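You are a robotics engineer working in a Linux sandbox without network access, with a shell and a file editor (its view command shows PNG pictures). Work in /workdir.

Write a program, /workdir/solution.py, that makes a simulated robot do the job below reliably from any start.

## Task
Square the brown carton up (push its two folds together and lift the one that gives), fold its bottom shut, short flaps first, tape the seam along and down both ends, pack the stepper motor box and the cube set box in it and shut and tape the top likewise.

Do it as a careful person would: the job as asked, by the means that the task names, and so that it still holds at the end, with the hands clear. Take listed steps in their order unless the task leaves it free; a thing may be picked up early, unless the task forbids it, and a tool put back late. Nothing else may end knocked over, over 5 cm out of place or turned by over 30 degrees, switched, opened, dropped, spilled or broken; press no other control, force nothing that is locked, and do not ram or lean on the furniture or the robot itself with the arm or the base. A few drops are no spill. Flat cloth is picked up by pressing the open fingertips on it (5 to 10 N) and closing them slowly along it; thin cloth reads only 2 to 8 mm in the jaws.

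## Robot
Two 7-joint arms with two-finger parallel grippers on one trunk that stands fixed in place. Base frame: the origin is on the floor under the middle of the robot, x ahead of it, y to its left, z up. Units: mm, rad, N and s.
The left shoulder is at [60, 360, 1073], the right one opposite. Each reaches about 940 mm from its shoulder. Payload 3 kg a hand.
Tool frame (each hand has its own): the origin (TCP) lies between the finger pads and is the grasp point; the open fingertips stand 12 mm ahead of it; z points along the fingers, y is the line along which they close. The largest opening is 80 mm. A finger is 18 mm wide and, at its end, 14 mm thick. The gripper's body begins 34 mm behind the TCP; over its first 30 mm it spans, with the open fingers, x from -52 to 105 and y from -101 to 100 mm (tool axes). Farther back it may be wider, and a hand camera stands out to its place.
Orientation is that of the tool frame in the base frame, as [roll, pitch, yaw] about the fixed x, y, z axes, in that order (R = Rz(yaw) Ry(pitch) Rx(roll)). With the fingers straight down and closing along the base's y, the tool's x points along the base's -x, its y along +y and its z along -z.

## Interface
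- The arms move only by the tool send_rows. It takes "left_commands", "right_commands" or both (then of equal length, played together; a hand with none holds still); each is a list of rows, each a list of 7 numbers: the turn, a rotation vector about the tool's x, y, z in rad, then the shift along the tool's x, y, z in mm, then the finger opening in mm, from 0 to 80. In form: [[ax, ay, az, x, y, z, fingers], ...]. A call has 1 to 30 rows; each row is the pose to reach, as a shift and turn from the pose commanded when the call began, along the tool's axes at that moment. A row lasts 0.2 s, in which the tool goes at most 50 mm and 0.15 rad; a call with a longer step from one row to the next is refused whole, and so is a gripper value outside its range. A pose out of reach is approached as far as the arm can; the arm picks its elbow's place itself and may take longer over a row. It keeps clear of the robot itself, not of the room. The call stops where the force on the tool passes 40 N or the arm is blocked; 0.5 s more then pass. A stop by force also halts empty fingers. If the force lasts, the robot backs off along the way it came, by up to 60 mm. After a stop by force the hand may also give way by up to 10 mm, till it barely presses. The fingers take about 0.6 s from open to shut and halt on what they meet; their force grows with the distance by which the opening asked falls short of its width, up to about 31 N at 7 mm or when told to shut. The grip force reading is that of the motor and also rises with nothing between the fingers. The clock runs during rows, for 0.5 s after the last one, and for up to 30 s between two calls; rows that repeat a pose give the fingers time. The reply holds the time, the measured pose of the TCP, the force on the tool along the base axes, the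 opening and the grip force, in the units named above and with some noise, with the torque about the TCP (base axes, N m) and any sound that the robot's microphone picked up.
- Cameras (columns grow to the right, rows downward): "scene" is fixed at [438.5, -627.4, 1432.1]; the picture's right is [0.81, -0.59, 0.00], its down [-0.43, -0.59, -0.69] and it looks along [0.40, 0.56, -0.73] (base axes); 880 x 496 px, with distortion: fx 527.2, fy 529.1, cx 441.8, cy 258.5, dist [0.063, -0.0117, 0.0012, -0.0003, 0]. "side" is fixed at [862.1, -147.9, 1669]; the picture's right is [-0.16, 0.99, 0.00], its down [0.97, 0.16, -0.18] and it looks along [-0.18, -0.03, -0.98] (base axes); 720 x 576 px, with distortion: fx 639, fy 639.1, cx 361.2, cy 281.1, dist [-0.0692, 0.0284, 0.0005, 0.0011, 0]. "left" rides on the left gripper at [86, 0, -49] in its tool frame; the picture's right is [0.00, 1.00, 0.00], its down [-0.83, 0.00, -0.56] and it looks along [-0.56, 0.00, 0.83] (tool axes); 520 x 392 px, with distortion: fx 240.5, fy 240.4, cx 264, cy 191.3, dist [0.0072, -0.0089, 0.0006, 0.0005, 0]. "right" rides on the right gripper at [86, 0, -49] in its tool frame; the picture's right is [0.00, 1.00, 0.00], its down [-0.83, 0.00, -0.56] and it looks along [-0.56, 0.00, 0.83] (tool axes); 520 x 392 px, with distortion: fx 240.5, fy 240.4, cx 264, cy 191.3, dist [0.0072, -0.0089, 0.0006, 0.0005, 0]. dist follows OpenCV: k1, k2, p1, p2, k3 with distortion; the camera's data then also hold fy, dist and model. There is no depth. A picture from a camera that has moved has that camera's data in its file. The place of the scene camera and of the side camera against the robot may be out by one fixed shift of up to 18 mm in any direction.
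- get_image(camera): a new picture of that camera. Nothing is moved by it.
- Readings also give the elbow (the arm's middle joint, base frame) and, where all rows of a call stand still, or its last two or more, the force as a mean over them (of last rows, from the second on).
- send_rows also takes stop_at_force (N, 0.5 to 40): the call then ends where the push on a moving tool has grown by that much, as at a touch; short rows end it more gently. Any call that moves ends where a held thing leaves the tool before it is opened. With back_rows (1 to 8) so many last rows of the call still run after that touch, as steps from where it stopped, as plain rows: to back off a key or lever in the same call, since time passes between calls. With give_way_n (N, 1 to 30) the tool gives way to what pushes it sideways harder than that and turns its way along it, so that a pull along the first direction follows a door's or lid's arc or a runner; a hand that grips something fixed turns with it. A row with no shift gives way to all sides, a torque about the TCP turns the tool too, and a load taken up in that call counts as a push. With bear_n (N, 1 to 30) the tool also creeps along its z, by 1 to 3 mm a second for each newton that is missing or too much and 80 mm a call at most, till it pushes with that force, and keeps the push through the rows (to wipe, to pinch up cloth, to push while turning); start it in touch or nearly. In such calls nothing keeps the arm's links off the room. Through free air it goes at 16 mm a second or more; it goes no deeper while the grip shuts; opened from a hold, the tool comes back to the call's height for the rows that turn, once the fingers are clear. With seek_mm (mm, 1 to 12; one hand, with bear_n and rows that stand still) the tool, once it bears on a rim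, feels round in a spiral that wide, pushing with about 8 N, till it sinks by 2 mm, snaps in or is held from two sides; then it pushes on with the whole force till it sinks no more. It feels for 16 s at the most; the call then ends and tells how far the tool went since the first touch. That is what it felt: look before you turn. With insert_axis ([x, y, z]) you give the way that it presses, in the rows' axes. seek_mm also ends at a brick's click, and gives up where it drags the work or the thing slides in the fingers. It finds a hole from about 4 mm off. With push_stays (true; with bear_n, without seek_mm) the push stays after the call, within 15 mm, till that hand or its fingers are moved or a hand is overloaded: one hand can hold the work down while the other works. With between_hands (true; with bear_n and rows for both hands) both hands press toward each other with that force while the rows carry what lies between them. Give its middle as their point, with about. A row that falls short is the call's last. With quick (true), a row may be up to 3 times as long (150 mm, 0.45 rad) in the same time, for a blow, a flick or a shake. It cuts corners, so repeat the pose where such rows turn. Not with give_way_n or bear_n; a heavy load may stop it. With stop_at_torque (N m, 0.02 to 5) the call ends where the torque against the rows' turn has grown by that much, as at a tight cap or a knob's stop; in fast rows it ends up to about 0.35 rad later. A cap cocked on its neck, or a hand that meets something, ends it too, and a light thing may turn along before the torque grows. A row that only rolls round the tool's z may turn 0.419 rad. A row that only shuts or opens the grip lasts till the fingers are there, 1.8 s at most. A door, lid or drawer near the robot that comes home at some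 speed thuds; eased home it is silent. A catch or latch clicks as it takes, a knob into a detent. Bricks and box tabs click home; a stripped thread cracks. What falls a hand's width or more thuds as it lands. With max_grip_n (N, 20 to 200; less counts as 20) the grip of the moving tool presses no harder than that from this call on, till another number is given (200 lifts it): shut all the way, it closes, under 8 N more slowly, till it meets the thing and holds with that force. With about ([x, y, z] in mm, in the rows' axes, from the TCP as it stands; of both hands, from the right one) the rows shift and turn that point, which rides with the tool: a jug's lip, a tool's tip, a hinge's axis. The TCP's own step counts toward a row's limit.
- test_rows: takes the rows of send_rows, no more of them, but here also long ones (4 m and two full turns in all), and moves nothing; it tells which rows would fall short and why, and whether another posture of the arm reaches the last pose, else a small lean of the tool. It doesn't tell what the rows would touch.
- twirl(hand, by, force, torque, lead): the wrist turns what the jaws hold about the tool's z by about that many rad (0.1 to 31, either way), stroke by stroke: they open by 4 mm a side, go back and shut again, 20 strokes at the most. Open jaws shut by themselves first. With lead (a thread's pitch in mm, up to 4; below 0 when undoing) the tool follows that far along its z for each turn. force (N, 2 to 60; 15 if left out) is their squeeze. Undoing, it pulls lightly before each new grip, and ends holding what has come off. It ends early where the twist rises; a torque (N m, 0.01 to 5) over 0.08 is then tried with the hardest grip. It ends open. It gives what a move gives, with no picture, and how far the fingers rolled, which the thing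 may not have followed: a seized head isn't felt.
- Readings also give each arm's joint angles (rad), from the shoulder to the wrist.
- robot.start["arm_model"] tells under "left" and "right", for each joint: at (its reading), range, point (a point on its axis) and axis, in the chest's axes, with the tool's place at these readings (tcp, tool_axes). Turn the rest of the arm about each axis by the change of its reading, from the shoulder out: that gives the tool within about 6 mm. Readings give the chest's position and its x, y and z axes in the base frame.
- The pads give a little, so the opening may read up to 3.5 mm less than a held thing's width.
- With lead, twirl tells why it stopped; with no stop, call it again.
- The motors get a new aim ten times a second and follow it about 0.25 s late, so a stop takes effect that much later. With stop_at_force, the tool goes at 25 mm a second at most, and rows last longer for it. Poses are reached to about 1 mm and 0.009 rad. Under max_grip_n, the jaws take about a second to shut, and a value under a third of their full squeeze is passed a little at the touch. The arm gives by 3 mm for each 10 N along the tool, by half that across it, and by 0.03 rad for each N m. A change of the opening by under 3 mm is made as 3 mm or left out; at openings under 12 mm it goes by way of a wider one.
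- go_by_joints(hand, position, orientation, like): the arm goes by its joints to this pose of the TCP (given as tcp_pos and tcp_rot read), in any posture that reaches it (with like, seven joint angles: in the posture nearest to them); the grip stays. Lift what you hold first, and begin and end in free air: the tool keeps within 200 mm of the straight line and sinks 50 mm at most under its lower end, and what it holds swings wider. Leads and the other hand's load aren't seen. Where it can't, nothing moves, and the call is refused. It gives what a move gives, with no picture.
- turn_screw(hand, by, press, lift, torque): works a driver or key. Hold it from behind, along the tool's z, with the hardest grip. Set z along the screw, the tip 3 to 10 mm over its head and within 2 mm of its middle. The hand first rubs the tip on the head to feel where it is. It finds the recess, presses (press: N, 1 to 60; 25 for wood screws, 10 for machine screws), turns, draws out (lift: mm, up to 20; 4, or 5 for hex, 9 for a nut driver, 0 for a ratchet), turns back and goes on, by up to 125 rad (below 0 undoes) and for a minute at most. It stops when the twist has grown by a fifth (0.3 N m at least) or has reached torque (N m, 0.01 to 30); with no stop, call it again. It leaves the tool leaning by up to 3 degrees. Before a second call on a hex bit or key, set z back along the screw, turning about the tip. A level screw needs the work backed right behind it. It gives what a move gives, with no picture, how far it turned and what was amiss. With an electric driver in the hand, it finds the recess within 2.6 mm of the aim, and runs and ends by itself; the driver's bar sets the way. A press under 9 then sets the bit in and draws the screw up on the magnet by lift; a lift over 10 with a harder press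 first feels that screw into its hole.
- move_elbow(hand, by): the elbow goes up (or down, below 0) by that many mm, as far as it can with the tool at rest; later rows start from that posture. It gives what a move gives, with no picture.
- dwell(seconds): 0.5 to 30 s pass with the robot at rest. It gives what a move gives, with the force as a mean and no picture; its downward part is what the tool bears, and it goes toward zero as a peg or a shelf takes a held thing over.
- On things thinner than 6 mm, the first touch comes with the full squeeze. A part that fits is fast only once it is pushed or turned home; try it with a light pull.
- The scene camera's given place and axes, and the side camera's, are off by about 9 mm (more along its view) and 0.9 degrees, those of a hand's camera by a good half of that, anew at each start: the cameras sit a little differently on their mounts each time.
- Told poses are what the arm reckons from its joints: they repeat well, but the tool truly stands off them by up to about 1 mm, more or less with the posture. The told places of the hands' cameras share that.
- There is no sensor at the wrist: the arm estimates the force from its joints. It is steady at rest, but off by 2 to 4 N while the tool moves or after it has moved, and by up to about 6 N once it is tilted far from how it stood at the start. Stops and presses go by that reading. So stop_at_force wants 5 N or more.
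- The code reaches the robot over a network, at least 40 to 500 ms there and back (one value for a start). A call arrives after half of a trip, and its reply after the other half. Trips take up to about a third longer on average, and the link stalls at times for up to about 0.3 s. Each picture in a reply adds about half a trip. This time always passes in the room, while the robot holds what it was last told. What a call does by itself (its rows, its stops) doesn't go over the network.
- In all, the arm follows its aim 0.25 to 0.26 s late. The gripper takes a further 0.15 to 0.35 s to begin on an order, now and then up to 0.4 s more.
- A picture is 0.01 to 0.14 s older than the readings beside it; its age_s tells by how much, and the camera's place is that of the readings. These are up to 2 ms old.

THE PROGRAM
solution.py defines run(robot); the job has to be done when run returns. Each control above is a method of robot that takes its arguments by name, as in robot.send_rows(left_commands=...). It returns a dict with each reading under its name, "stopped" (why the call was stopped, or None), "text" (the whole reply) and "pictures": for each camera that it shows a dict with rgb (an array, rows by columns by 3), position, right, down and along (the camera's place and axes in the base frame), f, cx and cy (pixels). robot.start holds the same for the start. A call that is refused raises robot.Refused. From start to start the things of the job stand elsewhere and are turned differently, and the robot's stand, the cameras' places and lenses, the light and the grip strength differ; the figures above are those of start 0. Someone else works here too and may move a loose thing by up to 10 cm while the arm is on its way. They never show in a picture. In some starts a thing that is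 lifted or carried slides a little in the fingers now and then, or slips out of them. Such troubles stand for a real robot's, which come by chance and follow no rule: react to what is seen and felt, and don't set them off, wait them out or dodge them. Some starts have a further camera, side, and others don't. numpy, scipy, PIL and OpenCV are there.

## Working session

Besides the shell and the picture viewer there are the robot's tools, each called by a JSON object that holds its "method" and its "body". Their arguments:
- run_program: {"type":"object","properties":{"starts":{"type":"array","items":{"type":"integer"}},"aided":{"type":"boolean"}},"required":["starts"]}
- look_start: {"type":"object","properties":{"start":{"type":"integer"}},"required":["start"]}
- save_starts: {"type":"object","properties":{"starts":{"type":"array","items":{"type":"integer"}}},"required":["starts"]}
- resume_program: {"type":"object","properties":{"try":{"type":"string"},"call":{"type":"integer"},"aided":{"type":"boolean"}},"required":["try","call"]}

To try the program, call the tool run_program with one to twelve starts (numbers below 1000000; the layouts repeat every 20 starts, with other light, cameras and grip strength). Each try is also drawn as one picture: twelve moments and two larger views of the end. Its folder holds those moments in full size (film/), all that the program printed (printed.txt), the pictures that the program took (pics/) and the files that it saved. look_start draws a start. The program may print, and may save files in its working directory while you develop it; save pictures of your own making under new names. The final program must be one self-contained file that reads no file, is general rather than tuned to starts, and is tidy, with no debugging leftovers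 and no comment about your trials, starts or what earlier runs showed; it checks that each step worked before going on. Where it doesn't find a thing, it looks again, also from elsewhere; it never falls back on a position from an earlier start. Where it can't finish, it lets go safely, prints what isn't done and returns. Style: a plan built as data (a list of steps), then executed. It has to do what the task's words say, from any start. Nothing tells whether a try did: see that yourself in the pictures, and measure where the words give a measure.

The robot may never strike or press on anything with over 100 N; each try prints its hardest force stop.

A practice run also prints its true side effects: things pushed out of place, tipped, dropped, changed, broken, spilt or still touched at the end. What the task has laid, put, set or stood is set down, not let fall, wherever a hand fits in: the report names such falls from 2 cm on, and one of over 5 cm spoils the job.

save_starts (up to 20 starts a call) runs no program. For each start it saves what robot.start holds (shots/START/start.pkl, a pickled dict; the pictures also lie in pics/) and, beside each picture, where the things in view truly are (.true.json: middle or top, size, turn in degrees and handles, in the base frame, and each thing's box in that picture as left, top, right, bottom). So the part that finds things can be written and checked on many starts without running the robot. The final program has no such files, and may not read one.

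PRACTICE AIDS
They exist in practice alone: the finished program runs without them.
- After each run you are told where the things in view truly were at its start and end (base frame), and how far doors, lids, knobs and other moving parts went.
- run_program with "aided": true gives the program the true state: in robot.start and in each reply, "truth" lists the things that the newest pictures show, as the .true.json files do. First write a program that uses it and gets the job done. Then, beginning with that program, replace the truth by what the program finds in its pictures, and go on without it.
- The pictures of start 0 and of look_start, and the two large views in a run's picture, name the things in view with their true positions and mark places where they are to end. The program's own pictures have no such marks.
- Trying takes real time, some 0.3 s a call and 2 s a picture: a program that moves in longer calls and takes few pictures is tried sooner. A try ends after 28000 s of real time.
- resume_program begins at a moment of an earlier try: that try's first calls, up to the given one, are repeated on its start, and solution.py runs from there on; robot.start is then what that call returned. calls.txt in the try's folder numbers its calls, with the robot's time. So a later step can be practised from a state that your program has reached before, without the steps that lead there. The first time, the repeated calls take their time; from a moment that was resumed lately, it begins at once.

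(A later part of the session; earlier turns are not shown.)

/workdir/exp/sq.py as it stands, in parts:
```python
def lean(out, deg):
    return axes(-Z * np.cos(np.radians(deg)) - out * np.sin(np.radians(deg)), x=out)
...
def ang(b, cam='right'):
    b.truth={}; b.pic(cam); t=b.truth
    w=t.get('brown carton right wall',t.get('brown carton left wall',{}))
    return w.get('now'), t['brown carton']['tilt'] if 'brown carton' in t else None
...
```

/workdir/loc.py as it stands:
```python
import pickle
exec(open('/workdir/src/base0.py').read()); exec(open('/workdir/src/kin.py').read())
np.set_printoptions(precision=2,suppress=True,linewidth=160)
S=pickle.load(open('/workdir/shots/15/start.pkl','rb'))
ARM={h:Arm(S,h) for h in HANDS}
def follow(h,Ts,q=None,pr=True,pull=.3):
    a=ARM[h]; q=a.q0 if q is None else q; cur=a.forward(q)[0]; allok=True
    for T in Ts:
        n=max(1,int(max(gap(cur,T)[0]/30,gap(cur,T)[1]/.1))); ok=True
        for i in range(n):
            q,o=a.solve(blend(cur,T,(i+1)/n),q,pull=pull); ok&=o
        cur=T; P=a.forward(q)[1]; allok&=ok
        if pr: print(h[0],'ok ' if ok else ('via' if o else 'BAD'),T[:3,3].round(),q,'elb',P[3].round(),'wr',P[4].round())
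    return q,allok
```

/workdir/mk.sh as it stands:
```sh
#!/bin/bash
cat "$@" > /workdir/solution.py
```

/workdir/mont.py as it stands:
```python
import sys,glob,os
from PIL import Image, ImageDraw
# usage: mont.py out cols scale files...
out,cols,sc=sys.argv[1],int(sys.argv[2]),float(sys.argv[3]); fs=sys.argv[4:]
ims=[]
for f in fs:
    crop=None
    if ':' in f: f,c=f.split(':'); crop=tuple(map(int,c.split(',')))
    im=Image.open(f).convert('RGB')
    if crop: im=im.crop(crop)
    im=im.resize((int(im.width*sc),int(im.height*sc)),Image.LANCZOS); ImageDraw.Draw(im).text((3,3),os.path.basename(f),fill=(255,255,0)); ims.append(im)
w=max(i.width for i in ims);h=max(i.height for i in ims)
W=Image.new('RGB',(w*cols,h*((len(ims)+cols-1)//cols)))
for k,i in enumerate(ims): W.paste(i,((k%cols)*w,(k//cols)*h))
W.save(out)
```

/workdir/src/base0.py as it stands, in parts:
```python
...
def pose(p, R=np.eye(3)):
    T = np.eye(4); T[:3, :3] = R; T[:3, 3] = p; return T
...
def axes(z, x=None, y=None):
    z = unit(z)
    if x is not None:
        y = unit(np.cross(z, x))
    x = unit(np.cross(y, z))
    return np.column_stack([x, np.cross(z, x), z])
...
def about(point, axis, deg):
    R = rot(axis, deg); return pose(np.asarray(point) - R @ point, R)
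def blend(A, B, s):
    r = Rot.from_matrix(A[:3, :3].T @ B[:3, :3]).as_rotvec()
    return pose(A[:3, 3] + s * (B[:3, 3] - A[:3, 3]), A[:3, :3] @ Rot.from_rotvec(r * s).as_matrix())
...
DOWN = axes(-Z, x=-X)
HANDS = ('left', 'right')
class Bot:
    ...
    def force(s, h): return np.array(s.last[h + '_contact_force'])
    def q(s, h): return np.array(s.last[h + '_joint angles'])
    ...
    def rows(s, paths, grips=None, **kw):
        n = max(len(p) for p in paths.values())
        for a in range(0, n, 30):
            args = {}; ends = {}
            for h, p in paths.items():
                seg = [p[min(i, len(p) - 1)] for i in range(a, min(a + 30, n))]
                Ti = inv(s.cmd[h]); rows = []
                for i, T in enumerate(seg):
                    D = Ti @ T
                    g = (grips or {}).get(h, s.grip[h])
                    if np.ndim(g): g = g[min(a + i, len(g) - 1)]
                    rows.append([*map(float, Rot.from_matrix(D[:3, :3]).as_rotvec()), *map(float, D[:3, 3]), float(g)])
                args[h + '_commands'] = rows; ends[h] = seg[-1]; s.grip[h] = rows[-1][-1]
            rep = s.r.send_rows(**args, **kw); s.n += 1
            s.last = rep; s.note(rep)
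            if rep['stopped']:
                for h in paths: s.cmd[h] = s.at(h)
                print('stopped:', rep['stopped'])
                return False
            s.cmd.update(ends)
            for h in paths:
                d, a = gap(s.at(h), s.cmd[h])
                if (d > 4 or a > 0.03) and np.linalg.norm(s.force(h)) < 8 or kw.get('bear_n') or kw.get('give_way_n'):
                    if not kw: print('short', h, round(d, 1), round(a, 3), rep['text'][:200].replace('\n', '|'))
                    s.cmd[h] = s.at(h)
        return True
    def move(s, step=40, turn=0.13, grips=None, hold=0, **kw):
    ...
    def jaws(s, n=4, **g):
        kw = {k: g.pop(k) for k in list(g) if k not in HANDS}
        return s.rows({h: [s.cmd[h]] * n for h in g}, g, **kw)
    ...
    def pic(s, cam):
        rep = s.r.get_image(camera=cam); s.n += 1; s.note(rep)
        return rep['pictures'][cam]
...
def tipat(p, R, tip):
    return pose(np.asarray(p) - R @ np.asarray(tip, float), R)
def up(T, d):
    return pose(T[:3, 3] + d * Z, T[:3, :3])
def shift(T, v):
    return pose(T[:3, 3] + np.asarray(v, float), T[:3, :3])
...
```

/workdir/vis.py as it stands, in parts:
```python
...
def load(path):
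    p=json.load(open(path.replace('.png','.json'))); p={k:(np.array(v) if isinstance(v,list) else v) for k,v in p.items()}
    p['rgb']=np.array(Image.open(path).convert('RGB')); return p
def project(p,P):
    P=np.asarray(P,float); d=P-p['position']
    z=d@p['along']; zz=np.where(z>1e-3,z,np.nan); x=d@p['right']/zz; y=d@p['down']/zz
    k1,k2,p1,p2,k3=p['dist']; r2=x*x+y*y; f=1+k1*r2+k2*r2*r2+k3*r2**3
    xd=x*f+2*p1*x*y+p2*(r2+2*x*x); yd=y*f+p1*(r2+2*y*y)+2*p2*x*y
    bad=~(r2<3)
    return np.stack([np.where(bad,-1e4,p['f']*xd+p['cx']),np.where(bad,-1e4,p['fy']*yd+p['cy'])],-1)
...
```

```bash
cd /workdir; python -c "
import json,glob
t=json.load(open(glob.glob('/workdir/shots/15/pics/*_side.true.json')[0]))
for x in t['things']: print(x)
t=json.load(open(glob.glob('/workdir/shots/2/pics/*_side.true.json')[0]))
for x in t['things']: 
   if 'flap' not in x['name'] and 'wall' not in x['name']: print(x)
"; python mont.py tmp/m.png 2 2.2 shots/2/pics/000_scene.png:100,0,400,360 shots/15/pics/000_scene.png:450,150,880,496
```

```text
{'name': 'brown carton', 'centre': [693.0, -51.0, 742.0], 'size': [200.0, 91.0, 4.0], 'yaw': -97.0, 'tilt': 0, 'foot_top_z': [740.0, 743.0]}
{'name': 'stepper motor box', 'centre': [727.0, 267.0, 765.0], 'size': [70.0, 50.0, 50.0], 'yaw': -92.0, 'tilt': 0, 'foot_top_z': [740.0, 790.0], 'box': [233, 305, 273, 333]}
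{'name': 'brown carton inside', 'top': [653.0, -46.0, 813.0], 'size': [188.0, 128.0], 'yaw': -97.0}
{'name': 'cube set box', 'centre': [880.0, 78.0, 755.0], 'size': [80.0, 55.0, 30.0], 'yaw': 52.0, 'tilt': 0, 'foot_top_z': [740.0, 770.0], 'box': [319, 228, 363, 270]}
{'name': 'brown carton back bottom flap', 'centre': [595.0, -180.0, 751.0], 'handles': [[564.0, -209.0, 751.0]], 'moves': 'turns', 'axis': [-0.12, -0.99, 0.0], 'pivot': [630.0, -184.0, 751.0], 'now': 0.0, 'shut_open': [90.0, 0.0], 'box': [421, 355, 505, 395]}
{'name': 'brown carton back wall', 'centre': [675.0, -190.0, 751.0], 'moves': 'turns', 'axis': [-0.99, 0.12, 0.0], 'pivot': [663.0, -289.0, 749.0], 'now': 178.0, 'shut_open': [90.0, 0.0], 'box': [421, 311, 487, 356]}
{'name': 'brown carton right wall', 'centre': [672.0, -220.0, 744.0], 'moves': 'turns', 'axis': [-0.99, 0.12, 0.0], 'pivot': [680.0, -150.0, 743.0], 'now': 2.0, 'shut_open': [90.0, 0.0]}
{'name': 'brown carton back top flap', 'centre': [756.0, -200.0, 751.0], 'handles': [[783.0, -203.0, 751.0]], 'moves': 'turns', 'axis': [0.12, 0.99, 0.0], 'pivot': [721.0, -196.0, 751.0], 'now': 0.0, 'shut_open': [90.0, 0.0], 'box': [426, 280, 516, 317]}
{'name': 'brown carton front bottom flap', 'centre': [612.0, -41.0, 742.0], 'handles': [[589.0, -6.0, 742.0]], 'moves': 'turns', 'axis': [0.12, 0.99, 0.0], 'pivot': [647.0, -46.0, 742.0], 'now': 0.0, 'shut_open': [90.0, 0.0], 'box': [353, 355, 446, 392]}
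{'name': 'brown carton right top flap', 'centre': [749.0, -229.0, 744.0], 'handles': [[776.0, -233.0, 744.0]], 'moves': 'turns', 'axis': [-0.12, -0.99, 0.03], 'pivot': [713.0, -225.0, 744.0], 'now': -0.0, 'shut_open': [90.0, 0.0]}
{'name': 'brown carton left bottom flap', 'centre': [619.0, -12.0, 748.0], 'handles': [[590.0, -31.0, 749.0]], 'moves': 'turns', 'axis': [-0.12, -0.99, 0.03], 'pivot': [655.0, -16.0, 748.0], 'now': 0.0, 'shut_open': [90.0, 0.0], 'box': [353, 347, 420, 387]}
{'name': 'brown carton left wall', 'centre': [696.0, -21.0, 748.0], 'moves': 'turns', 'axis': [-0.99, 0.12, 0.0], 'pivot': [688.0, -91.0, 749.0], 'now': 2.0, 'shut_open': [90.0, 0.0], 'box': [355, 308, 424, 353]}
{'name': 'brown carton front top flap', 'centre': [773.0, -61.0, 742.0], 'handles': [[800.0, -65.0, 742.0]], 'moves': 'turns', 'axis': [-0.12, -0.99, 0.0], 'pivot': [738.0, -57.0, 742.0], 'now': 0.0, 'shut_open': [90.0, 0.0], 'box': [364, 276, 428, 313]}
{'name': 'brown carton left top flap', 'centre': [773.0, -31.0, 748.0], 'handles': [[800.0, -34.0, 748.0]], 'moves': 'turns', 'axis': [0.12, 0.99, -0.03], 'pivot': [738.0, -26.0, 748.0], 'now': 0.0, 'shut_open': [90.0, 0.0], 'box': [360, 277, 425, 314]}
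{'name': 'brown carton', 'centre': [746.0, -30.0, 742.0], 'size': [200.0, 91.0, 4.0], 'yaw': 93.0, 'tilt': 0, 'foot_top_z': [740.0, 743.0]}
{'name': 'stepper motor box', 'centre': [495.0, 16.0, 765.0], 'size': [70.0, 50.0, 50.0], 'yaw': 171.0, 'tilt': 0, 'foot_top_z': [740.0, 790.0], 'box': [255, 291, 301, 328]}
{'name': 'brown carton inside', 'top': [786.0, -28.0, 813.0], 'size': [188.0, 128.0], 'yaw': 93.0}
{'name': 'cube set box', 'centre': [430.0, 235.0, 755.0], 'size': [80.0, 55.0, 30.0], 'yaw': -102.0, 'tilt': 0, 'foot_top_z': [740.0, 770.0], 'box': [221, 171, 261, 221]}
{'name': 'carton leaflet', 'centre': [772.0, 395.0, 873.0], 'size': [420.0, 193.0, 265.0], 'yaw': 1.0, 'tilt': 0, 'foot_top_z': [740.0, 1005.0], 'box': [294, -17, 570, 165]}
```

View /workdir/tmp/m.png

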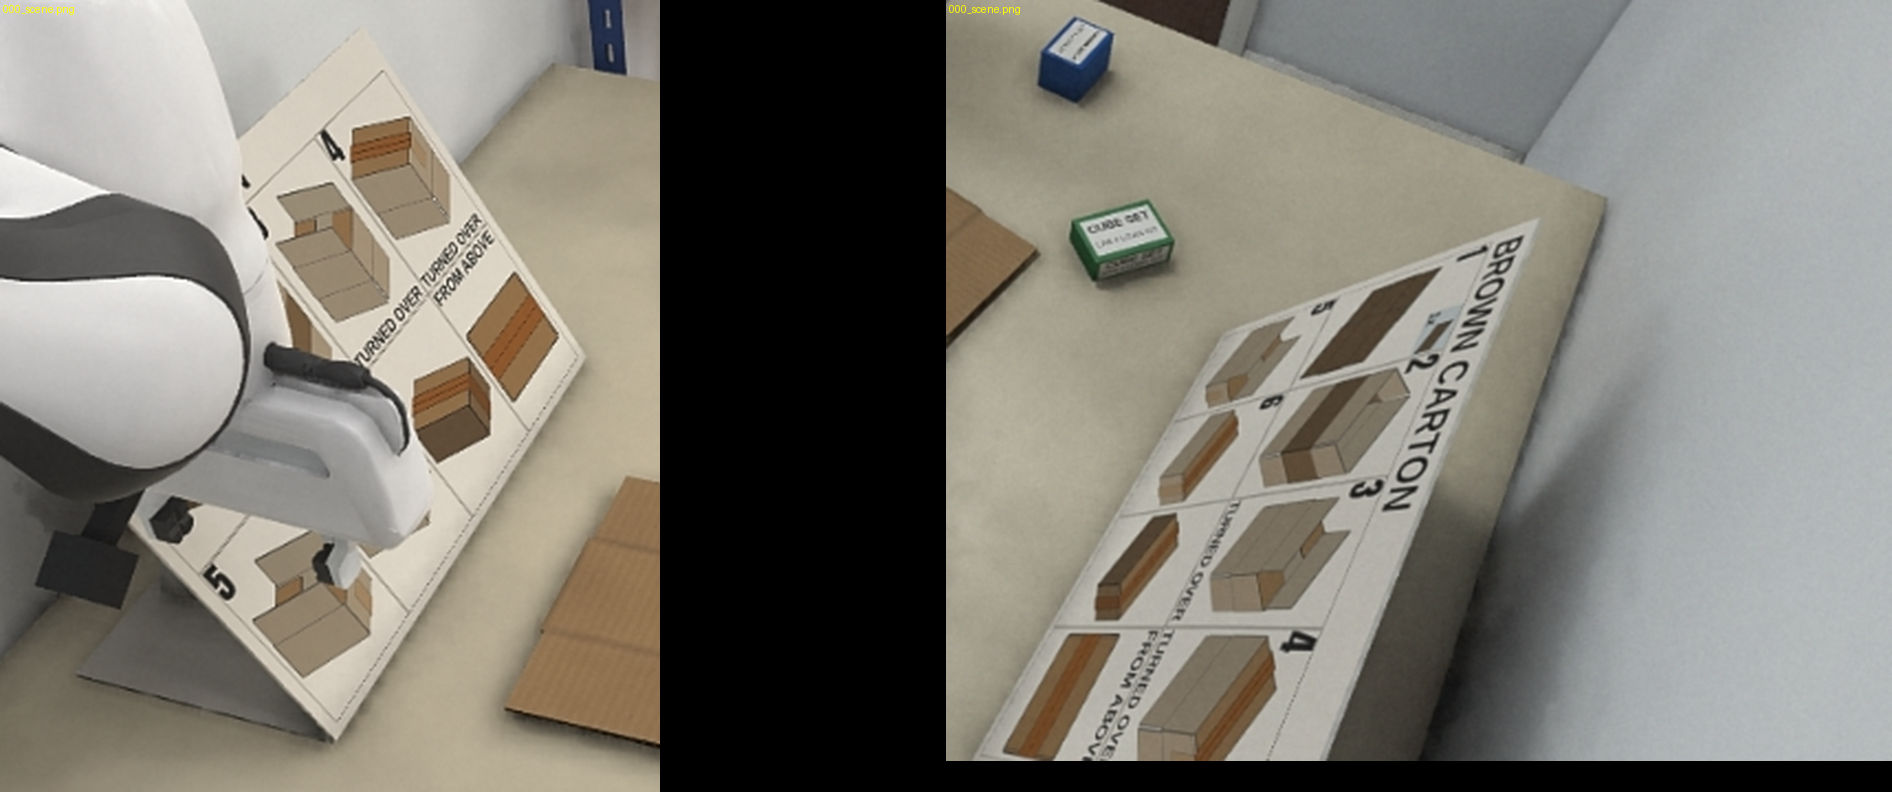

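```bash
cd /workdir; for r in runs/00[2-9]* runs/010*; do echo $r $(ls $r/pics/*.png | xargs -n1 basename | tr '\n' ' ' | sed 's/.png//g'); done; cat exp/e2.py | head -30
```

```text
runs/002_start4 000_left 000_right 000_scene 000_side 002_right 004_right 007_right 009_right 013_right 015_right 018_right 020_right 023_right 027_left
runs/003_start15 000_left 000_right 000_scene 000_side 002_left 003_right 006_left 007_right 013_left 014_right 016_right 017_left 019_right 020_left 022_right 023_left 026_right 027_left 029_right 030_left 033_right 034_left 035_scene 038_right
runs/004_start15 000_left 000_right 000_scene 000_side 002_right 005_right 014_right 016_right 018_right 020_right 023_right 025_right 026_scene 028_right 029_scene 032_scene
runs/005_start15 000_left 000_right 000_scene 000_side 005_right 007_right 010_right 012_right 014_right 016_right 019_right 021_right 023_right 025_right 026_scene
runs/006_start15 000_left 000_right 000_scene 000_side 006_right 009_right 011_right 013_right 021_right 023_right 025_right 028_right 035_right 037_right 040_right 042_right 050_right 052_right 054_right 057_right
runs/007_start15 000_left 000_right 000_scene 000_side 007_right 009_right 011_right 012_scene 013_left
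runs/008_start15 000_left 000_right 000_scene 000_side 005_right 007_right 010_right 012_right 015_right 017_right 020_right 022_right 024_right 027_right 029_right 032_right 033_scene 035_right 037_right 040_right 042_right 045_right 046_scene 047_left
runs/009_start15 000_left 000_right 000_scene 000_side 005_right 007_right 009_right 010_side 016_left 017_right 018_scene 020_left 022_left 025_left 027_left 030_left 032_left 033_right 036_left 038_left 040_left 043_left 044_right
runs/010_start15 000_left 000_right 000_scene 000_side 007_right 009_right 012_right 013_scene 015_right 016_scene 018_right 019_scene 020_left 022_right 024_right 027_right 029_right 031_right 032_left 033_scene 036_scene
def run(robot):
    b = Bot(robot)
    c = np.array([693., -51, 740]); xc = yawv(-97); yb = np.cross(xc, Z)
    A = c - 100 * xc; B = c + 100 * xc
    def lean(out, deg):
        return axes(-Z * np.cos(np.radians(deg)) - out * np.sin(np.radians(deg)), x=out)
    RL, RR = lean(-xc, 20), lean(xc, 12)
    tip = [-9, 0, 12]
    L0 = tipat(A - 12 * xc + 7.5 * Z, RL, tip); R0 = tipat(B + 152 * xc + 5 * Z, RR, tip)
    b.move(left=up(L0, 100), right=up(R0, 100), grips={'left': 50, 'right': 50}); b.show('over'); b.state('left','right')
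    b.move(left=L0, right=R0, step=20); b.show('down'); b.state('left','right')
    b.move(left=shift(L0, 11 * xc), step=4); b.show()
    def P(a, r=140): return tipat(B + 3 * Z + r * (xc * np.cos(np.radians(a)) + Z * np.sin(np.radians(a))) - 2*Z, RR, tip)
    for r in (144, 141, 139):
        b.move(right=P(1.5, r), step=3, hold=2); b.show(f'r{r}')
    b.state('left','right')
    for a in (4, 8, 15, 30, 45):
        b.move(right=[P(a, 138)], step=6, hold=2); b.show(f'a{a}'); b.state('right','left')
    b.move(right=shift(P(45, 138), 60*xc), step=6, hold=2); b.show('released'); b.state('right','left','scene')
    b.jaws(n=25,right=50); b.state('right')
```

```bash
cd /workdir; cat > src/geo.py <<'E'
# offline clearance model: boxes as (pose, half sizes)
def bx(x0,x1,y0,y1,z0,z1): return pose([(x0+x1)/2,(y0+y1)/2,(z0+z1)/2]), np.abs([(x1-x0)/2,(y1-y0)/2,(z1-z0)/2])
def hand_boxes(o):
    B={}
    for s in (1,-1):
        h=o/2
        B[f'tip{s}']=bx(-9,9,s*h,s*(h+14),-8,12); B[f'mid{s}']=bx(-9.5,9.5,s*(h+2),s*(h+19),-20,-8); B[f'root{s}']=bx(-10.5,10.5,s*(h+2),s*(h+26),-36,-20)
    B['face']=bx(-20,20,-101,101,-60,-35); B['body']=bx(-27,27,-101,101,-100,-60)
    B['plug']=bx(-52,-20,-15,15,-85,-45); B['cam']=bx(73,106,-17,17,-84,-47); B['rod']=bx(20,75,-8,8,-85,-62)
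    B['link7']=bx(-44,44,-44,44,-250,-100)
    return B
def place(T,B): return {k:(T@P,h) for k,(P,h) in B.items()}
_S={}
def samples(h,sp=6):
    key=tuple(np.round(h,1))
    if key not in _S:
        g=[np.linspace(-a,a,max(2,int(2*a/sp)+1)) for a in h]; P=np.stack(np.meshgrid(*g,indexing='ij'),-1).reshape(-1,3)
        _S[key]=P[(np.abs(np.abs(P)-h)<1e-6).sum(1)>=2]
    return _S[key]
def sdf(P,box):
    T,h=box; q=np.abs((P-T[:3,3])@T[:3,:3])-h
    return np.linalg.norm(np.maximum(q,0),axis=1)+np.minimum(q.max(1),0)
def dist(a,b):
    if np.linalg.norm(a[0][:3,3]-b[0][:3,3])-np.linalg.norm(a[1])-np.linalg.norm(b[1])>30: return 30
    return min(sdf(samples(u[1],3)@u[0][:3,:3].T+u[0][:3,3],v).min() for u,v in ((a,b),(b,a)))
def near(A,B,lim=6,skip=()):
    out={}
    for i,a in A.items():
        for j,b in B.items():
            if any(i.startswith(u) and j.startswith(v) for u,v in skip): continue
            d=dist(a,b)
            if d<lim: k=(i.rstrip('-1'),j); out[k]=min(out.get(k,99),round(float(d),1))
    return ' '.join(f'{i}/{j}:{d}' for (i,j),d in out.items())
def carton_boxes(F,ang):
    """F: frame at the middle of the long flaps' hinge plane, x along the seam; ang: flap angles S+ S- L+ L-"""
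    B={}
    for s,n in ((1,'+'),(-1,'-')):
        B['wS'+n]=bx(s*100,s*103.2,-70,70,-88,-4); B['wL'+n]=bx(-100,100,s*70,s*73.2,-91,0)
        P,h=bx(s*100,s*103.2,-66.5,66.5,-4,66.5); B['S'+n]=(about([s*100,0,-4],-s*Y,ang['S'+n])@P,h)
        P,h=bx(-96.5,96.5,s*70,s*73.2,0,70.5); B['L'+n]=(about([0,s*70,0],s*X,ang['L'+n])@P,h)
    return place(F,B)
def draw(im,p,B,col=(255,0,0)):
    for T,h in B.values():
        C=np.array([[i,j,k] for i in(-1,1) for j in(-1,1) for k in(-1,1)]); uv=project(p,(C*h)@T[:3,:3].T+T[:3,3])
        for a in range(8):
            for b in range(a):
                if (C[a]!=C[b]).sum()==1 and uv[[a,b]].min()>-5e3: cv2.line(im,tuple(map(int,uv[a]*4)),tuple(map(int,uv[b]*4)),col,1,cv2.LINE_AA,2)
    return im
E
echo "exec(open('/workdir/src/geo.py').read()); from vis import *" >> loc.py
python mont.py tmp/m.png 4 .9 runs/003_start15/pics/00[2367]*.png runs/003_start15/pics/01[34]*.png runs/009_start15/pics/016_left.png runs/009_start15/pics/020_left.png; head -12 runs/003_start15/printed.txt | cut -c1-200; cat runs/003_start15/pics/002_left.json
```

```text
[1] over l F[0.8 0.3 -2.4] o49.9 e[-0.2 0.3 -0.2] r F[-2.5 0.0 -0.5] o49.9 e[0.5 -0.1 -0.1]
    [693.0, -51.0, 742.0] y-97.0 t0 lw=2 rw=2 bw=178 lbf=0 ltf=0 rtf=0 ktf=0 kbf=0 fbf=0 ftf=0 rbf=0
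[4] down l F[-0.2 0.7 -2.5] o49.9 e[-0.3 0.3 0.3] r F[-1.2 -1.1 0.7] o49.9 e[-0.1 0.4 0.3]
    [693.0, -51.0, 742.0] y-97.0 t0 rw=2 lw=2 rtf=0 rbf=0 bw=178 lbf=0 ltf=0 ktf=0 kbf=0 fbf=0 ftf=0
[7]  l F[0.6 0.6 -2.9] o49.9 e[-0.6 0.7 0.1] r F[-1.0 -1.0 0.8] o49.9 e[-0.3 0.3 0.2]
[8] r144 l F[1.0 0.5 -2.9] o49.9 e[-0.7 0.5 0.1] r F[-0.5 -2.6 1.0] o49.9 e[-0.1 0.0 -0.2]
[9] r141 l F[0.6 0.6 -3.0] o49.9 e[-0.7 0.5 0.1] r F[-0.6 -3.4 0.9] o49.9 e[-0.1 -0.3 -0.2]
[10] r139 l F[0.6 0.4 -3.2] o49.9 e[-0.7 0.5 0.1] r F[-0.6 -3.1 0.5] o49.9 e[-0.1 0.5 -0.3]
    [693.0, -49.0, 742.0] y-97.0 t0 rw=2 lw=2 bw=178 rtf=0 rbf=0 lbf=0 ltf=0 ktf=0 kbf=0 fbf=0 ftf=0
[13] a4 l F[0.8 0.9 -2.7] o49.9 e[-0.6 0.7 0.3] r F[0.2 -1.9 -0.1] o49.9 e[0.1 0.1 0.2]
    [693.0, -48.0, 742.0] y-97.0 t0 lw=2 rw=2 bw=178 lbf=0 rtf=0 ltf=0 rbf=0 ktf=0 fbf=0 kbf=0 ftf=0
[16] a8 l F[0.5 0.7 -2.3] o49.9 e[-0.7 0.5 0.3] r F[-1.1 -2.9 -0.4] o49.9 e[-0.4 -0.1 0.6]
{"position": [720.4, 170.3, 871.6], "right": [0.9921, -0.1255, -0.0006], "down": [-0.0726, -0.5785, 0.8124], "along": [-0.1023, -0.8059, -0.5831], "f": 240.5, "cx": 264.0, "cy": 191.3, "fy": 240.4, "dist": [0.0072, -0.0089, 0.0006, 0.0005, 0], "model": "radial", "age_s": 0.099}
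```

View /workdir/tmp/m.png

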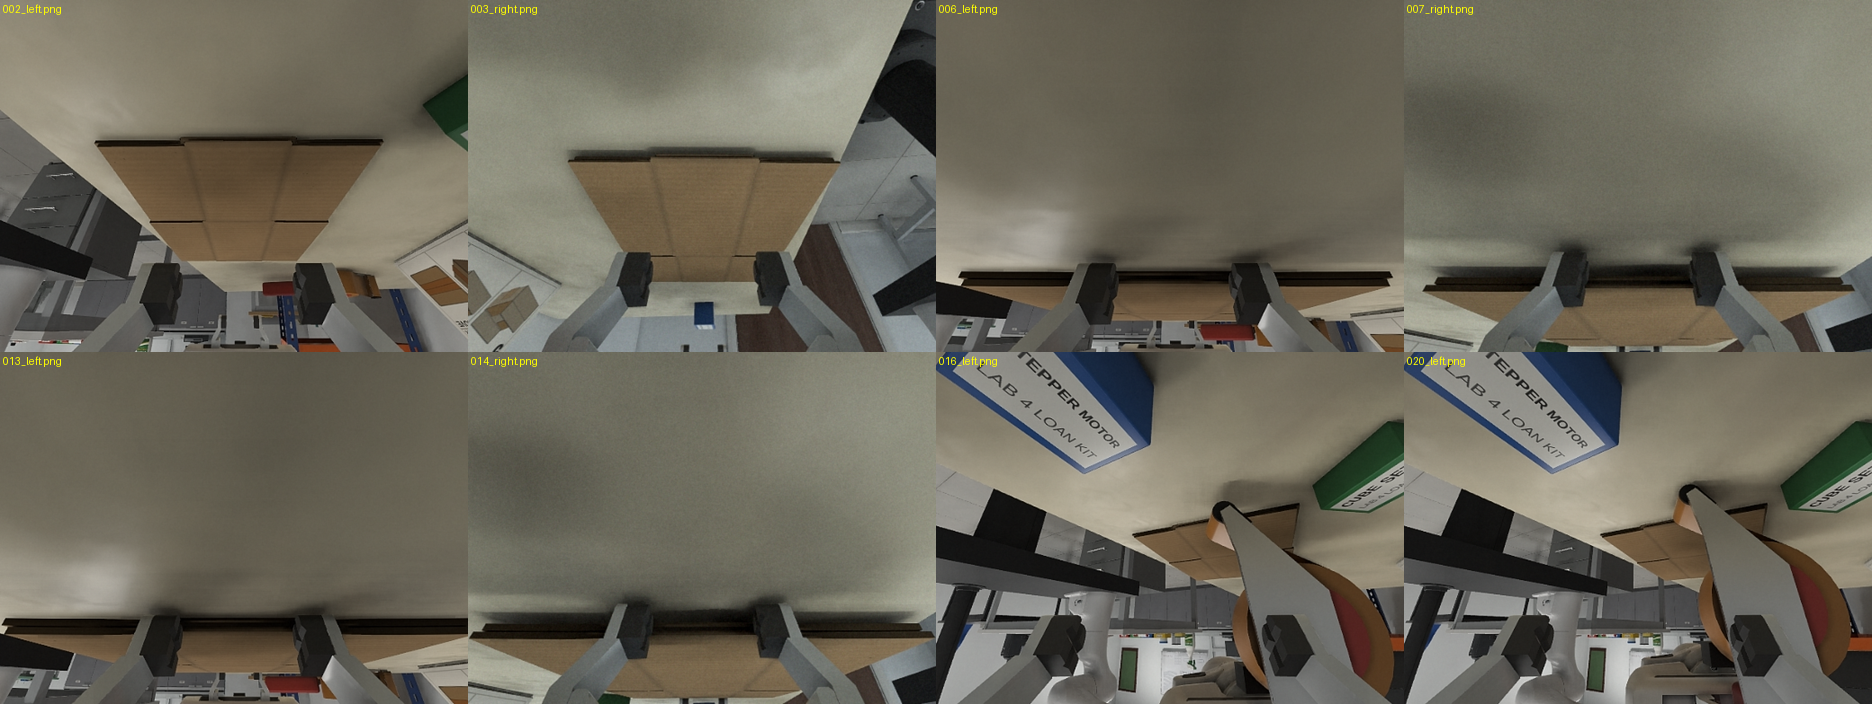

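```bash
cd /workdir; cat exp/e1.py | tail -22; python mont.py tmp/m.png 3 1.0 runs/002_start4/pics/01[58]*.png runs/002_start4/pics/02*.png
```

```text
def run(robot):
    b = Bot(robot)
    t0=time.time()
    G = np.array([804., -451, 769])
    b.move(right=pose([700,-451,1000],DOWN)); print(b.last['text']); print(list(b.last.keys()), list(b.last['pictures'].keys()), time.time()-t0)
    r=robot.get_image(camera='right'); print(r['text'], list(r.keys()))
    for p in ([760,-451,880],[850,-451,870],[900,-410,850]):
        b.move(right=pose(p,DOWN)); b.show(); b.pic('right')
    b.move(right=pose([850,-410,900],DOWN))
    for yaw,p in ((-60,[890,-400,860]),(-110,[890,-400,860]),(0,[850,-400,900]),(60,[890,-400,860]),(100,[890,-400,860])):
        b.move(right=pose(p,rot(Z,yaw)@DOWN)); b.show(); b.pic('right'); print(b.q('right'))
    b.move(right=pose([700,-451,1000],DOWN))
    b.move(left=look_pose([760,-50,1080],[1080,-130,870],Z)@pose([0,0,0],np.eye(3)) if 0 else pose([760,-50,1000],rot(Y,-20)@DOWN)); b.show(); b.pic('left')
    print(time.time()-t0)
```

View /workdir/tmp/m.png

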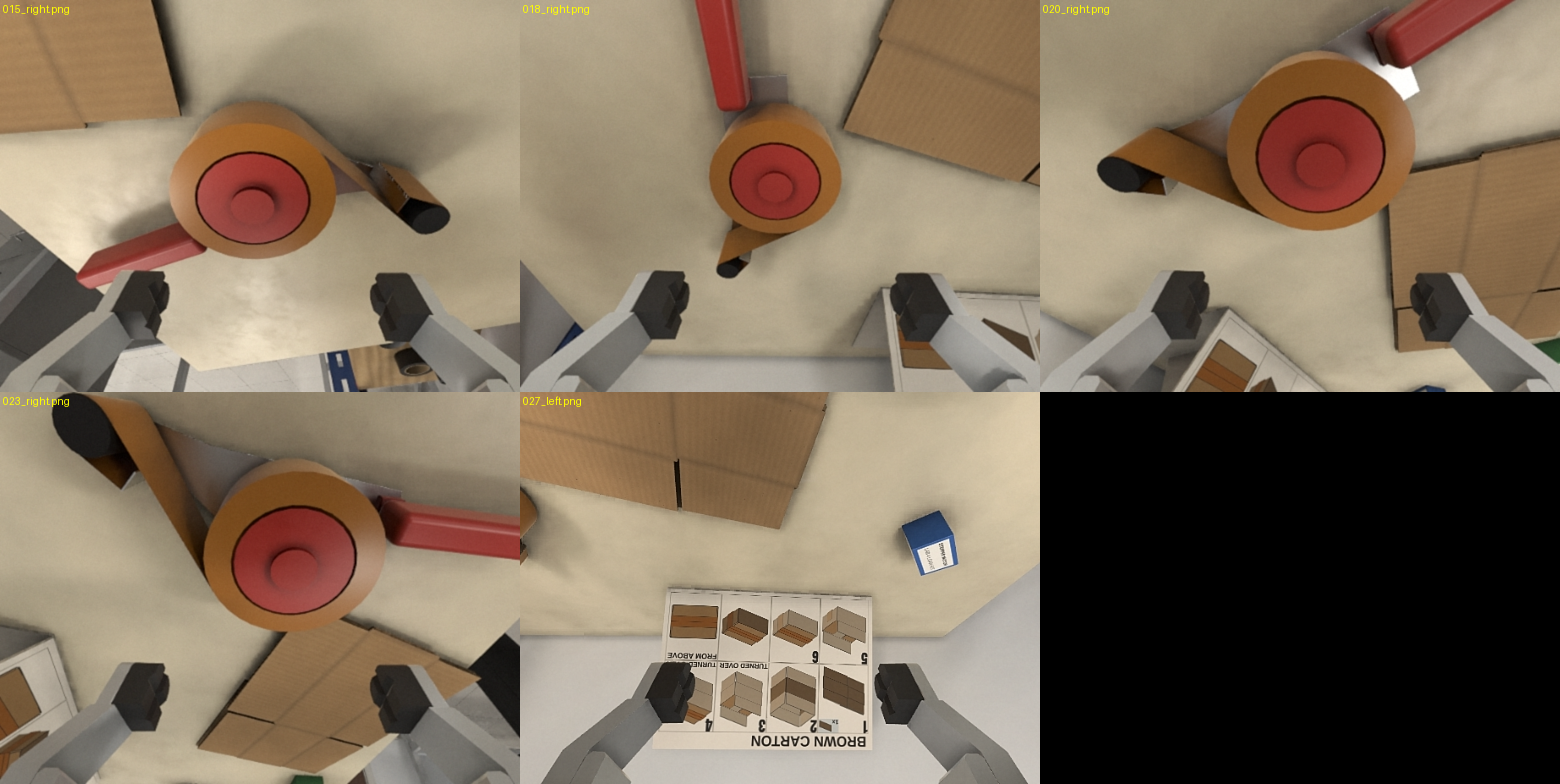

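```bash
cd /workdir; cat > exp/e11.py <<'E'
def flaps(b,*cams):
    b.truth={}
    for c in cams or ('scene',): b.pic(c)
    t=b.truth; c=t.get('brown carton',{})
    return f"{c.get('centre')} y{c.get('yaw')} t{c.get('tilt')} "+' '.join(n.split()[2][0].replace('b','k')+n.split()[3][0]+'=%d'%t[n]['now'] for n in sorted(t) if 'now' in t[n] and ('top' not in n or abs(t[n]['now'])>3) and n.split()[2:]!=['back','wall'])
def FF(b): return ' '.join(str(np.round(b.last.get(h+'_mean force',b.force(h)),1).tolist()).replace(', ',' ') for h in HANDS)
def run(robot):
    b = Bot(robot); b.grip['right']=0
    T=b.cmd['right']; g=-X; side=np.cross(Z,g); c=np.array([690,0,902.])
    F = pose(np.array([*c[:2], 740 + 231.5 - 18]) + 70 * side + 12 * g, axes(-Z, x=g))
    b.move(right=[up(T, 30), up(blend(T, F, .5), 90), up(F, 30)], step=30)
    b.move(right=F, step=10); b.jaws(right=40); b.move(right=up(F, 70)); print(flaps(b,'scene','right'))
    piv={k:np.array(b.truth[f'brown carton {k} bottom flap']['pivot']) for k in ('front','back','left','right')}; print(b.n,piv)
    mid=(piv['front']+piv['back'])/2
    hp={'left':np.array([mid[0],piv['front'][1],902]),'right':np.array([mid[0],piv['back'][1],902])}; out={'left':Y,'right':-Y}
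    def P(h,a,r):
        o=out[h]; s,c=np.sin(np.radians(a)),np.cos(np.radians(a))
        return tipat(hp[h]+r*(o*s+Z*c), axes(-Z,x=o), [9 if a<90 else -9,0,12])
    def go(*ks,**kw):
        b.move(**{h:[P(h,*k) for k in ks] for h in HANDS},hold=3,**kw); print(ks[-1],FF(b),flaps(b))
    b.move(**{h:up(P(h,-8,55),70) for h in HANDS},grips={'left':0,'right':0}); go((-8,55),step=20)
    go((10,55),step=6); go((20,55),(30,55),step=6); go((45,55),(60,55),step=8); go((40,55),(20,55),(-5,55),step=10)
    go((20,55),(45,55),(70,52),(89,50),step=12); go((60,55),(30,55),(-5,55),step=10)
    go((20,55),(45,55),(70,52),(89,50),(105,40),(120,40),step=10,stop_at_force=20); go((89,50),(60,55),(30,55),(-5,55),step=10)
    b.move(**{h:up(b.cmd[h],70) for h in HANDS}); print(b.n,flaps(b))
E
./mk.sh src/base0.py exp/e11.py
```

```text
(no output)
```

{"method": "resume_program", "body": {"try": "011_start15", "call": 17, "aided": true}}

```text
start 15: the program ran to its end; ended at 98 s after 27 calls; force stops 0; side effects: none; picture: runs/012_start15/film.png
truly, at the start (base frame, mm): brown carton middle [693.0, -51.0, 742.0], turned -97.0 degrees; stepper motor box middle [727.0, 267.0, 765.0], turned -92.0 degrees; brown carton inside top [653.0, -46.0, 813.0], turned -97.0 degrees; cube set box middle [880.0, 78.0, 755.0], turned 52.0 degrees; brown carton back bottom flap middle [595.0, -180.0, 751.0], turned to 0.0 degrees (shut 90.0, open 0.0); brown carton back wall middle [675.0, -190.0, 751.0], turned to 178.0 degrees (shut 90.0, open 0.0); brown carton right wall middle [672.0, -220.0, 744.0], turned to 2.0 degrees (shut 90.0, open 0.0); brown carton back top flap middle [756.0, -200.0, 751.0], turned to 0.0 degrees (shut 90.0, open 0.0); brown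 carton front bottom flap middle [612.0, -41.0, 742.0], turned to 0.0 degrees (shut 90.0, open 0.0); brown carton right top flap middle [749.0, -229.0, 744.0], turned to -0.0 degrees (shut 90.0, open 0.0); brown carton left bottom flap middle [619.0, -12.0, 748.0], turned to 0.0 degrees (shut 90.0, open 0.0); brown carton left wall middle [696.0, -21.0, 748.0], turned to 2.0 degrees (shut 90.0, open 0.0); brown carton front top flap middle [773.0, -61.0, 742.0], turned to 0.0 degrees (shut 90.0, open 0.0); brown carton left top flap middle [773.0, -31.0, 748.0], turned to 0.0 degrees (shut 90.0, open 0.0)
truly, at the end (base frame, mm): brown carton middle [696.0, 73.0, 856.0], turned 179.0 degrees; stepper motor box middle [727.0, 267.0, 765.0], turned -92.0 degrees; brown carton inside top [695.0, 1.0, 896.0], turned 179.0 degrees; cube set box middle [880.0, 78.0, 755.0], turned 52.0 degrees; brown carton front bottom flap middle [696.0, 105.0, 918.0], turned to -63.5 degrees (shut 90.0, open 0.0); brown carton back bottom flap middle [680.0, -102.0, 918.0], turned to -63.9 degrees (shut 90.0, open 0.0); brown carton left bottom flap middle [790.0, 0.0, 934.0], turned to 0.0 degrees (shut 90.0, open 0.0); brown carton right bottom flap middle [586.0, 3.0, 934.0], turned to -0.0 degrees (shut 90.0, open 0.0); brown carton back wall middle [680.0, -70.0, 856.0], turned to 96.0 degrees (shut 90.0, open 0.0); brown carton left wall middle [790.0, 0.0, 856.0], turned to 84.0 degrees (shut 90.0, open 0.0); brown carton right wall middle [586.0, 3.0, 856.0], turned to 84.0 degrees (shut 90.0, open 0.0); brown carton front top flap middle [696.0, 73.0, 775.0], turned to -0.1 degrees (shut 90.0, open 0.0); brown carton back top flap middle [680.0, -70.0, 775.0], turned to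 0.4 degrees (shut 90.0, open 0.0); brown carton left top flap middle [790.0, 0.0, 779.0], turned to 0.0 degrees (shut 90.0, open 0.0); brown carton right top flap middle [586.0, 3.0, 779.0], turned to 0.0 degrees (shut 90.0, open 0.0)
truly, parts that move: brown carton back bottom flap turns from 90 (shut) to 0 (open) degrees: 0 at the start, -121.7 to 0 on the way, -63.9 at the end; brown carton back wall turns from 90 (shut) to 0 (open) degrees: 178 at the start, 45 to 178 on the way, 96 at the end; brown carton right wall turns from 90 (shut) to 0 (open) degrees: 2 at the start, 2 to 135 on the way, 84 at the end; brown carton back top flap turns from 90 (shut) to 0 (open) degrees: 0 at the start, -0.2 to 0.6 on the way, 0.4 at the end; brown carton front bottom flap turns from 90 (shut) to 0 (open) degrees: 0 at the start, -120.6 to 0.1 on the way, -63.5 at the end; brown carton right top flap turns from 90 (shut) to 0 (open) degrees: -0 at the start, -0 to -0 on the way, 0 at the end; brown carton left bottom flap turns from 90 (shut) to 0 (open) degrees: 0 at the start, 0 to 0 on the way, 0 at the end; brown carton left wall turns from 90 (shut) to 0 (open) degrees: 2 at the start, 2 to 135 on the way, 84 at the end
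[706.0, 71.0, 856.0] y-180.0 t90 kb=0 fb=0 lb=0 lw=78 rb=0 rw=78
6 {'front': array([706.,  71., 902.]), 'back': array([679., -70., 902.]), 'left': array([794.,   1., 898.]), 'right': array([591.,   1., 898.])}
(-8, 55) [-0.9 0.8 -2.5] [-1.1 -1.2 -1.1] [706.0, 71.0, 856.0] y-180.0 t90 kb=0 fb=0 lb=0 lw=78 rb=0 rw=78
(10, 55) [-1.7 -4.3 -2.8] [-0.8 4.6 -1.6] [697.0, 72.0, 857.0] y179.0 t90 kb=-9 fb=-8 lb=0 lw=84 rb=0 rw=84
short right 4.0 0.005 time: 76.0|left_tcp_pos: [691.8, 86.7, 962.9]|left_tcp_rot: [3.14, 0.004, 1.569]|left_contact_force: [-1.9, -6.6, -0.7]|left_mean force: [-2.01, -6.49, -0.46]|left_wrist_torque: [0.1, -0.1, 0.03]|left
(30, 55) [-2.0 -6.5 -0.5] [-1.2 3.8 2.0] [696.0, 73.0, 856.0] y178.0 t90 kb=-27 fb=-26 lb=0 lw=85 rb=0 rw=85
(60, 55) [-0.7 -3.3 1.7] [-2.2 3.9 2.9] [696.0, 73.0, 856.0] y178.0 t90 kb=-61 fb=-58 lb=0 lw=86 rb=0 rw=86
(-5, 55) [-0.1 -0.3 -2.1] [-3.0 -3.3 -1.7] [696.0, 73.0, 856.0] y178.0 t90 kb=-29 fb=-28 lb=0 lw=86 rb=0 rw=86
short right 4.8 0.003 time: 83.8|left_tcp_pos: [693.2, 114.4, 917.6]|left_tcp_rot: [3.138, -0.005, 1.573]|left_contact_force: [0.9, 2.2, 2.8]|left_mean force: [0.63, 2.58, 2.97]|left_wrist_torque: [0.33, 0.05, 0.2]|left_op
(89, 50) [0.6 2.6 3.0] [-1.4 -2.7 4.5] [696.0, 72.0, 856.0] y178.0 t90 kb=-90 fb=-88 lb=0 lw=86 rb=0 rw=86
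(-5, 55) [-0.3 0.6 -2.4] [-2.3 -1.9 -0.7] [695.0, 74.0, 856.0] y178.0 t90 kb=-46 fb=-45 lb=0 lw=85 rb=0 rw=85
(120, 40) [0.9 -1.0 7.1] [-2.3 0.5 8.0] [695.0, 74.0, 856.0] y178.0 t90 kb=-121 fb=-120 lb=0 lw=86 rb=0 rw=86
short left 4.1 0.002 time: 96.6|left_tcp_pos: [692.0, 57.5, 964.7]|left_tcp_rot: [3.141, -0.002, 1.571]|left_contact_force: [0.5, 0.9, -2.0]|left_mean force: [0.54, 0.72, -1.87]|left_wrist_torque: [-0.02, 0.27, 0.03]|left
(-5, 55) [0.5 0.7 -1.9] [-0.6 -3.2 -0.3] [696.0, 73.0, 856.0] y179.0 t90 kb=-63 fb=-63 lb=0 lw=84 rb=0 rw=84
26 [696.0, 73.0, 856.0] y179.0 t90 kb=-63 fb=-63 lb=0 lw=84 rb=0 rw=84
```

```bash
cd /workdir; tail -2 runs/012_start15/calls.txt
python - <<'E'
s=open('exp/e11.py').read(); open('exp/fl.py','w').write(s[:s.index('def run')])
s=open('src/base0.py').read()
s=s.replace("if (d > 4 or a > 0.03) and np.linalg.norm(s.force(h)) < 8 or","if (d > 6 + .6 * np.linalg.norm(s.force(h)) or a > 0.06) or").replace(", rep['text'][:200].replace('\\n', '|'))",")")
open('src/base0.py','w').write(s)
E
cat > exp/e12.py <<'E'
def run(robot):
    b = Bot(robot); b.grip={'left':0,'right':0}
    hp={'left':np.array([790,0,898.]),'right':np.array([586,3,898.])}; out={'left':X,'right':-X}
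    def P(h,a,r):
        o=out[h]; s,c=np.sin(np.radians(a)),np.cos(np.radians(a))
        return tipat(hp[h]+r*(-o*s+Z*c)+1.6*(o*c+Z*s), axes(-Z,x=o), [-9 if a<=90 else 9,0,12])
    def go(*ks,**kw):
        b.move(**{h:[P(h,*k) for k in ks] for h in HANDS},hold=3,**kw); print(ks[-1],FF(b),flaps(b))
    b.move(left=[shift(b.cmd['left'],[60,100,30]),pose([830,100,1060],axes(-Z,x=X+.01*Y)),up(P('left',-10,55),70)],right=[shift(b.cmd['right'],[-60,-100,30]),pose([560,-100,1060],DOWN),up(P('right',-10,55),70)]); go((-10,55),step=20)
    print(b.q('left'),b.q('right'))
    go((20,55),(45,50),(70,45),(90,36),step=10); go((60,50),(25,55),step=10)
    go((60,50),(90,36),(105,22),(120,28),(135,34),step=8,stop_at_force=20); go((105,22),(90,36),(50,50),step=10)
    go((90,36),(105,22),(135,30),(150,36),step=8,stop_at_force=20); go((165,40),step=3,stop_at_force=15)
    b.move(**{h:up(b.cmd[h],130) for h in HANDS},step=15); print(b.n,flaps(b))
    hp={'left':np.array([692,72,902.]),'right':np.array([684,-70,902.])}; out={'left':Y,'right':-Y}
    def P(h,a,r,ln=20):
        o=out[h]; s,c=np.sin(np.radians(a)),np.cos(np.radians(a))
        return tipat(hp[h]+r*(-o*s+Z*c)+1.6*(o*c+Z*s), lean(o,ln), [-9,0,12])
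    b.move(left=[pose([830,120,1030],axes(-Z,x=X+.01*Y)),up(P('left',-90,85),90),P('left',-90,85)],right=[pose([560,-120,1030],DOWN),up(P('right',-90,85),90),P('right',-90,85)])
E
python - <<'E'
s=open('/workdir/exp/e12.py').read()
s=s[:s.index("    hp={'left':np.array([692")]
open('/workdir/exp/e12.py','w').write(s)
E
./mk.sh src/base0.py exp/fl.py exp/e12.py
```

```text
43 97.7 s send_rows
44 97.8 s get_image
```

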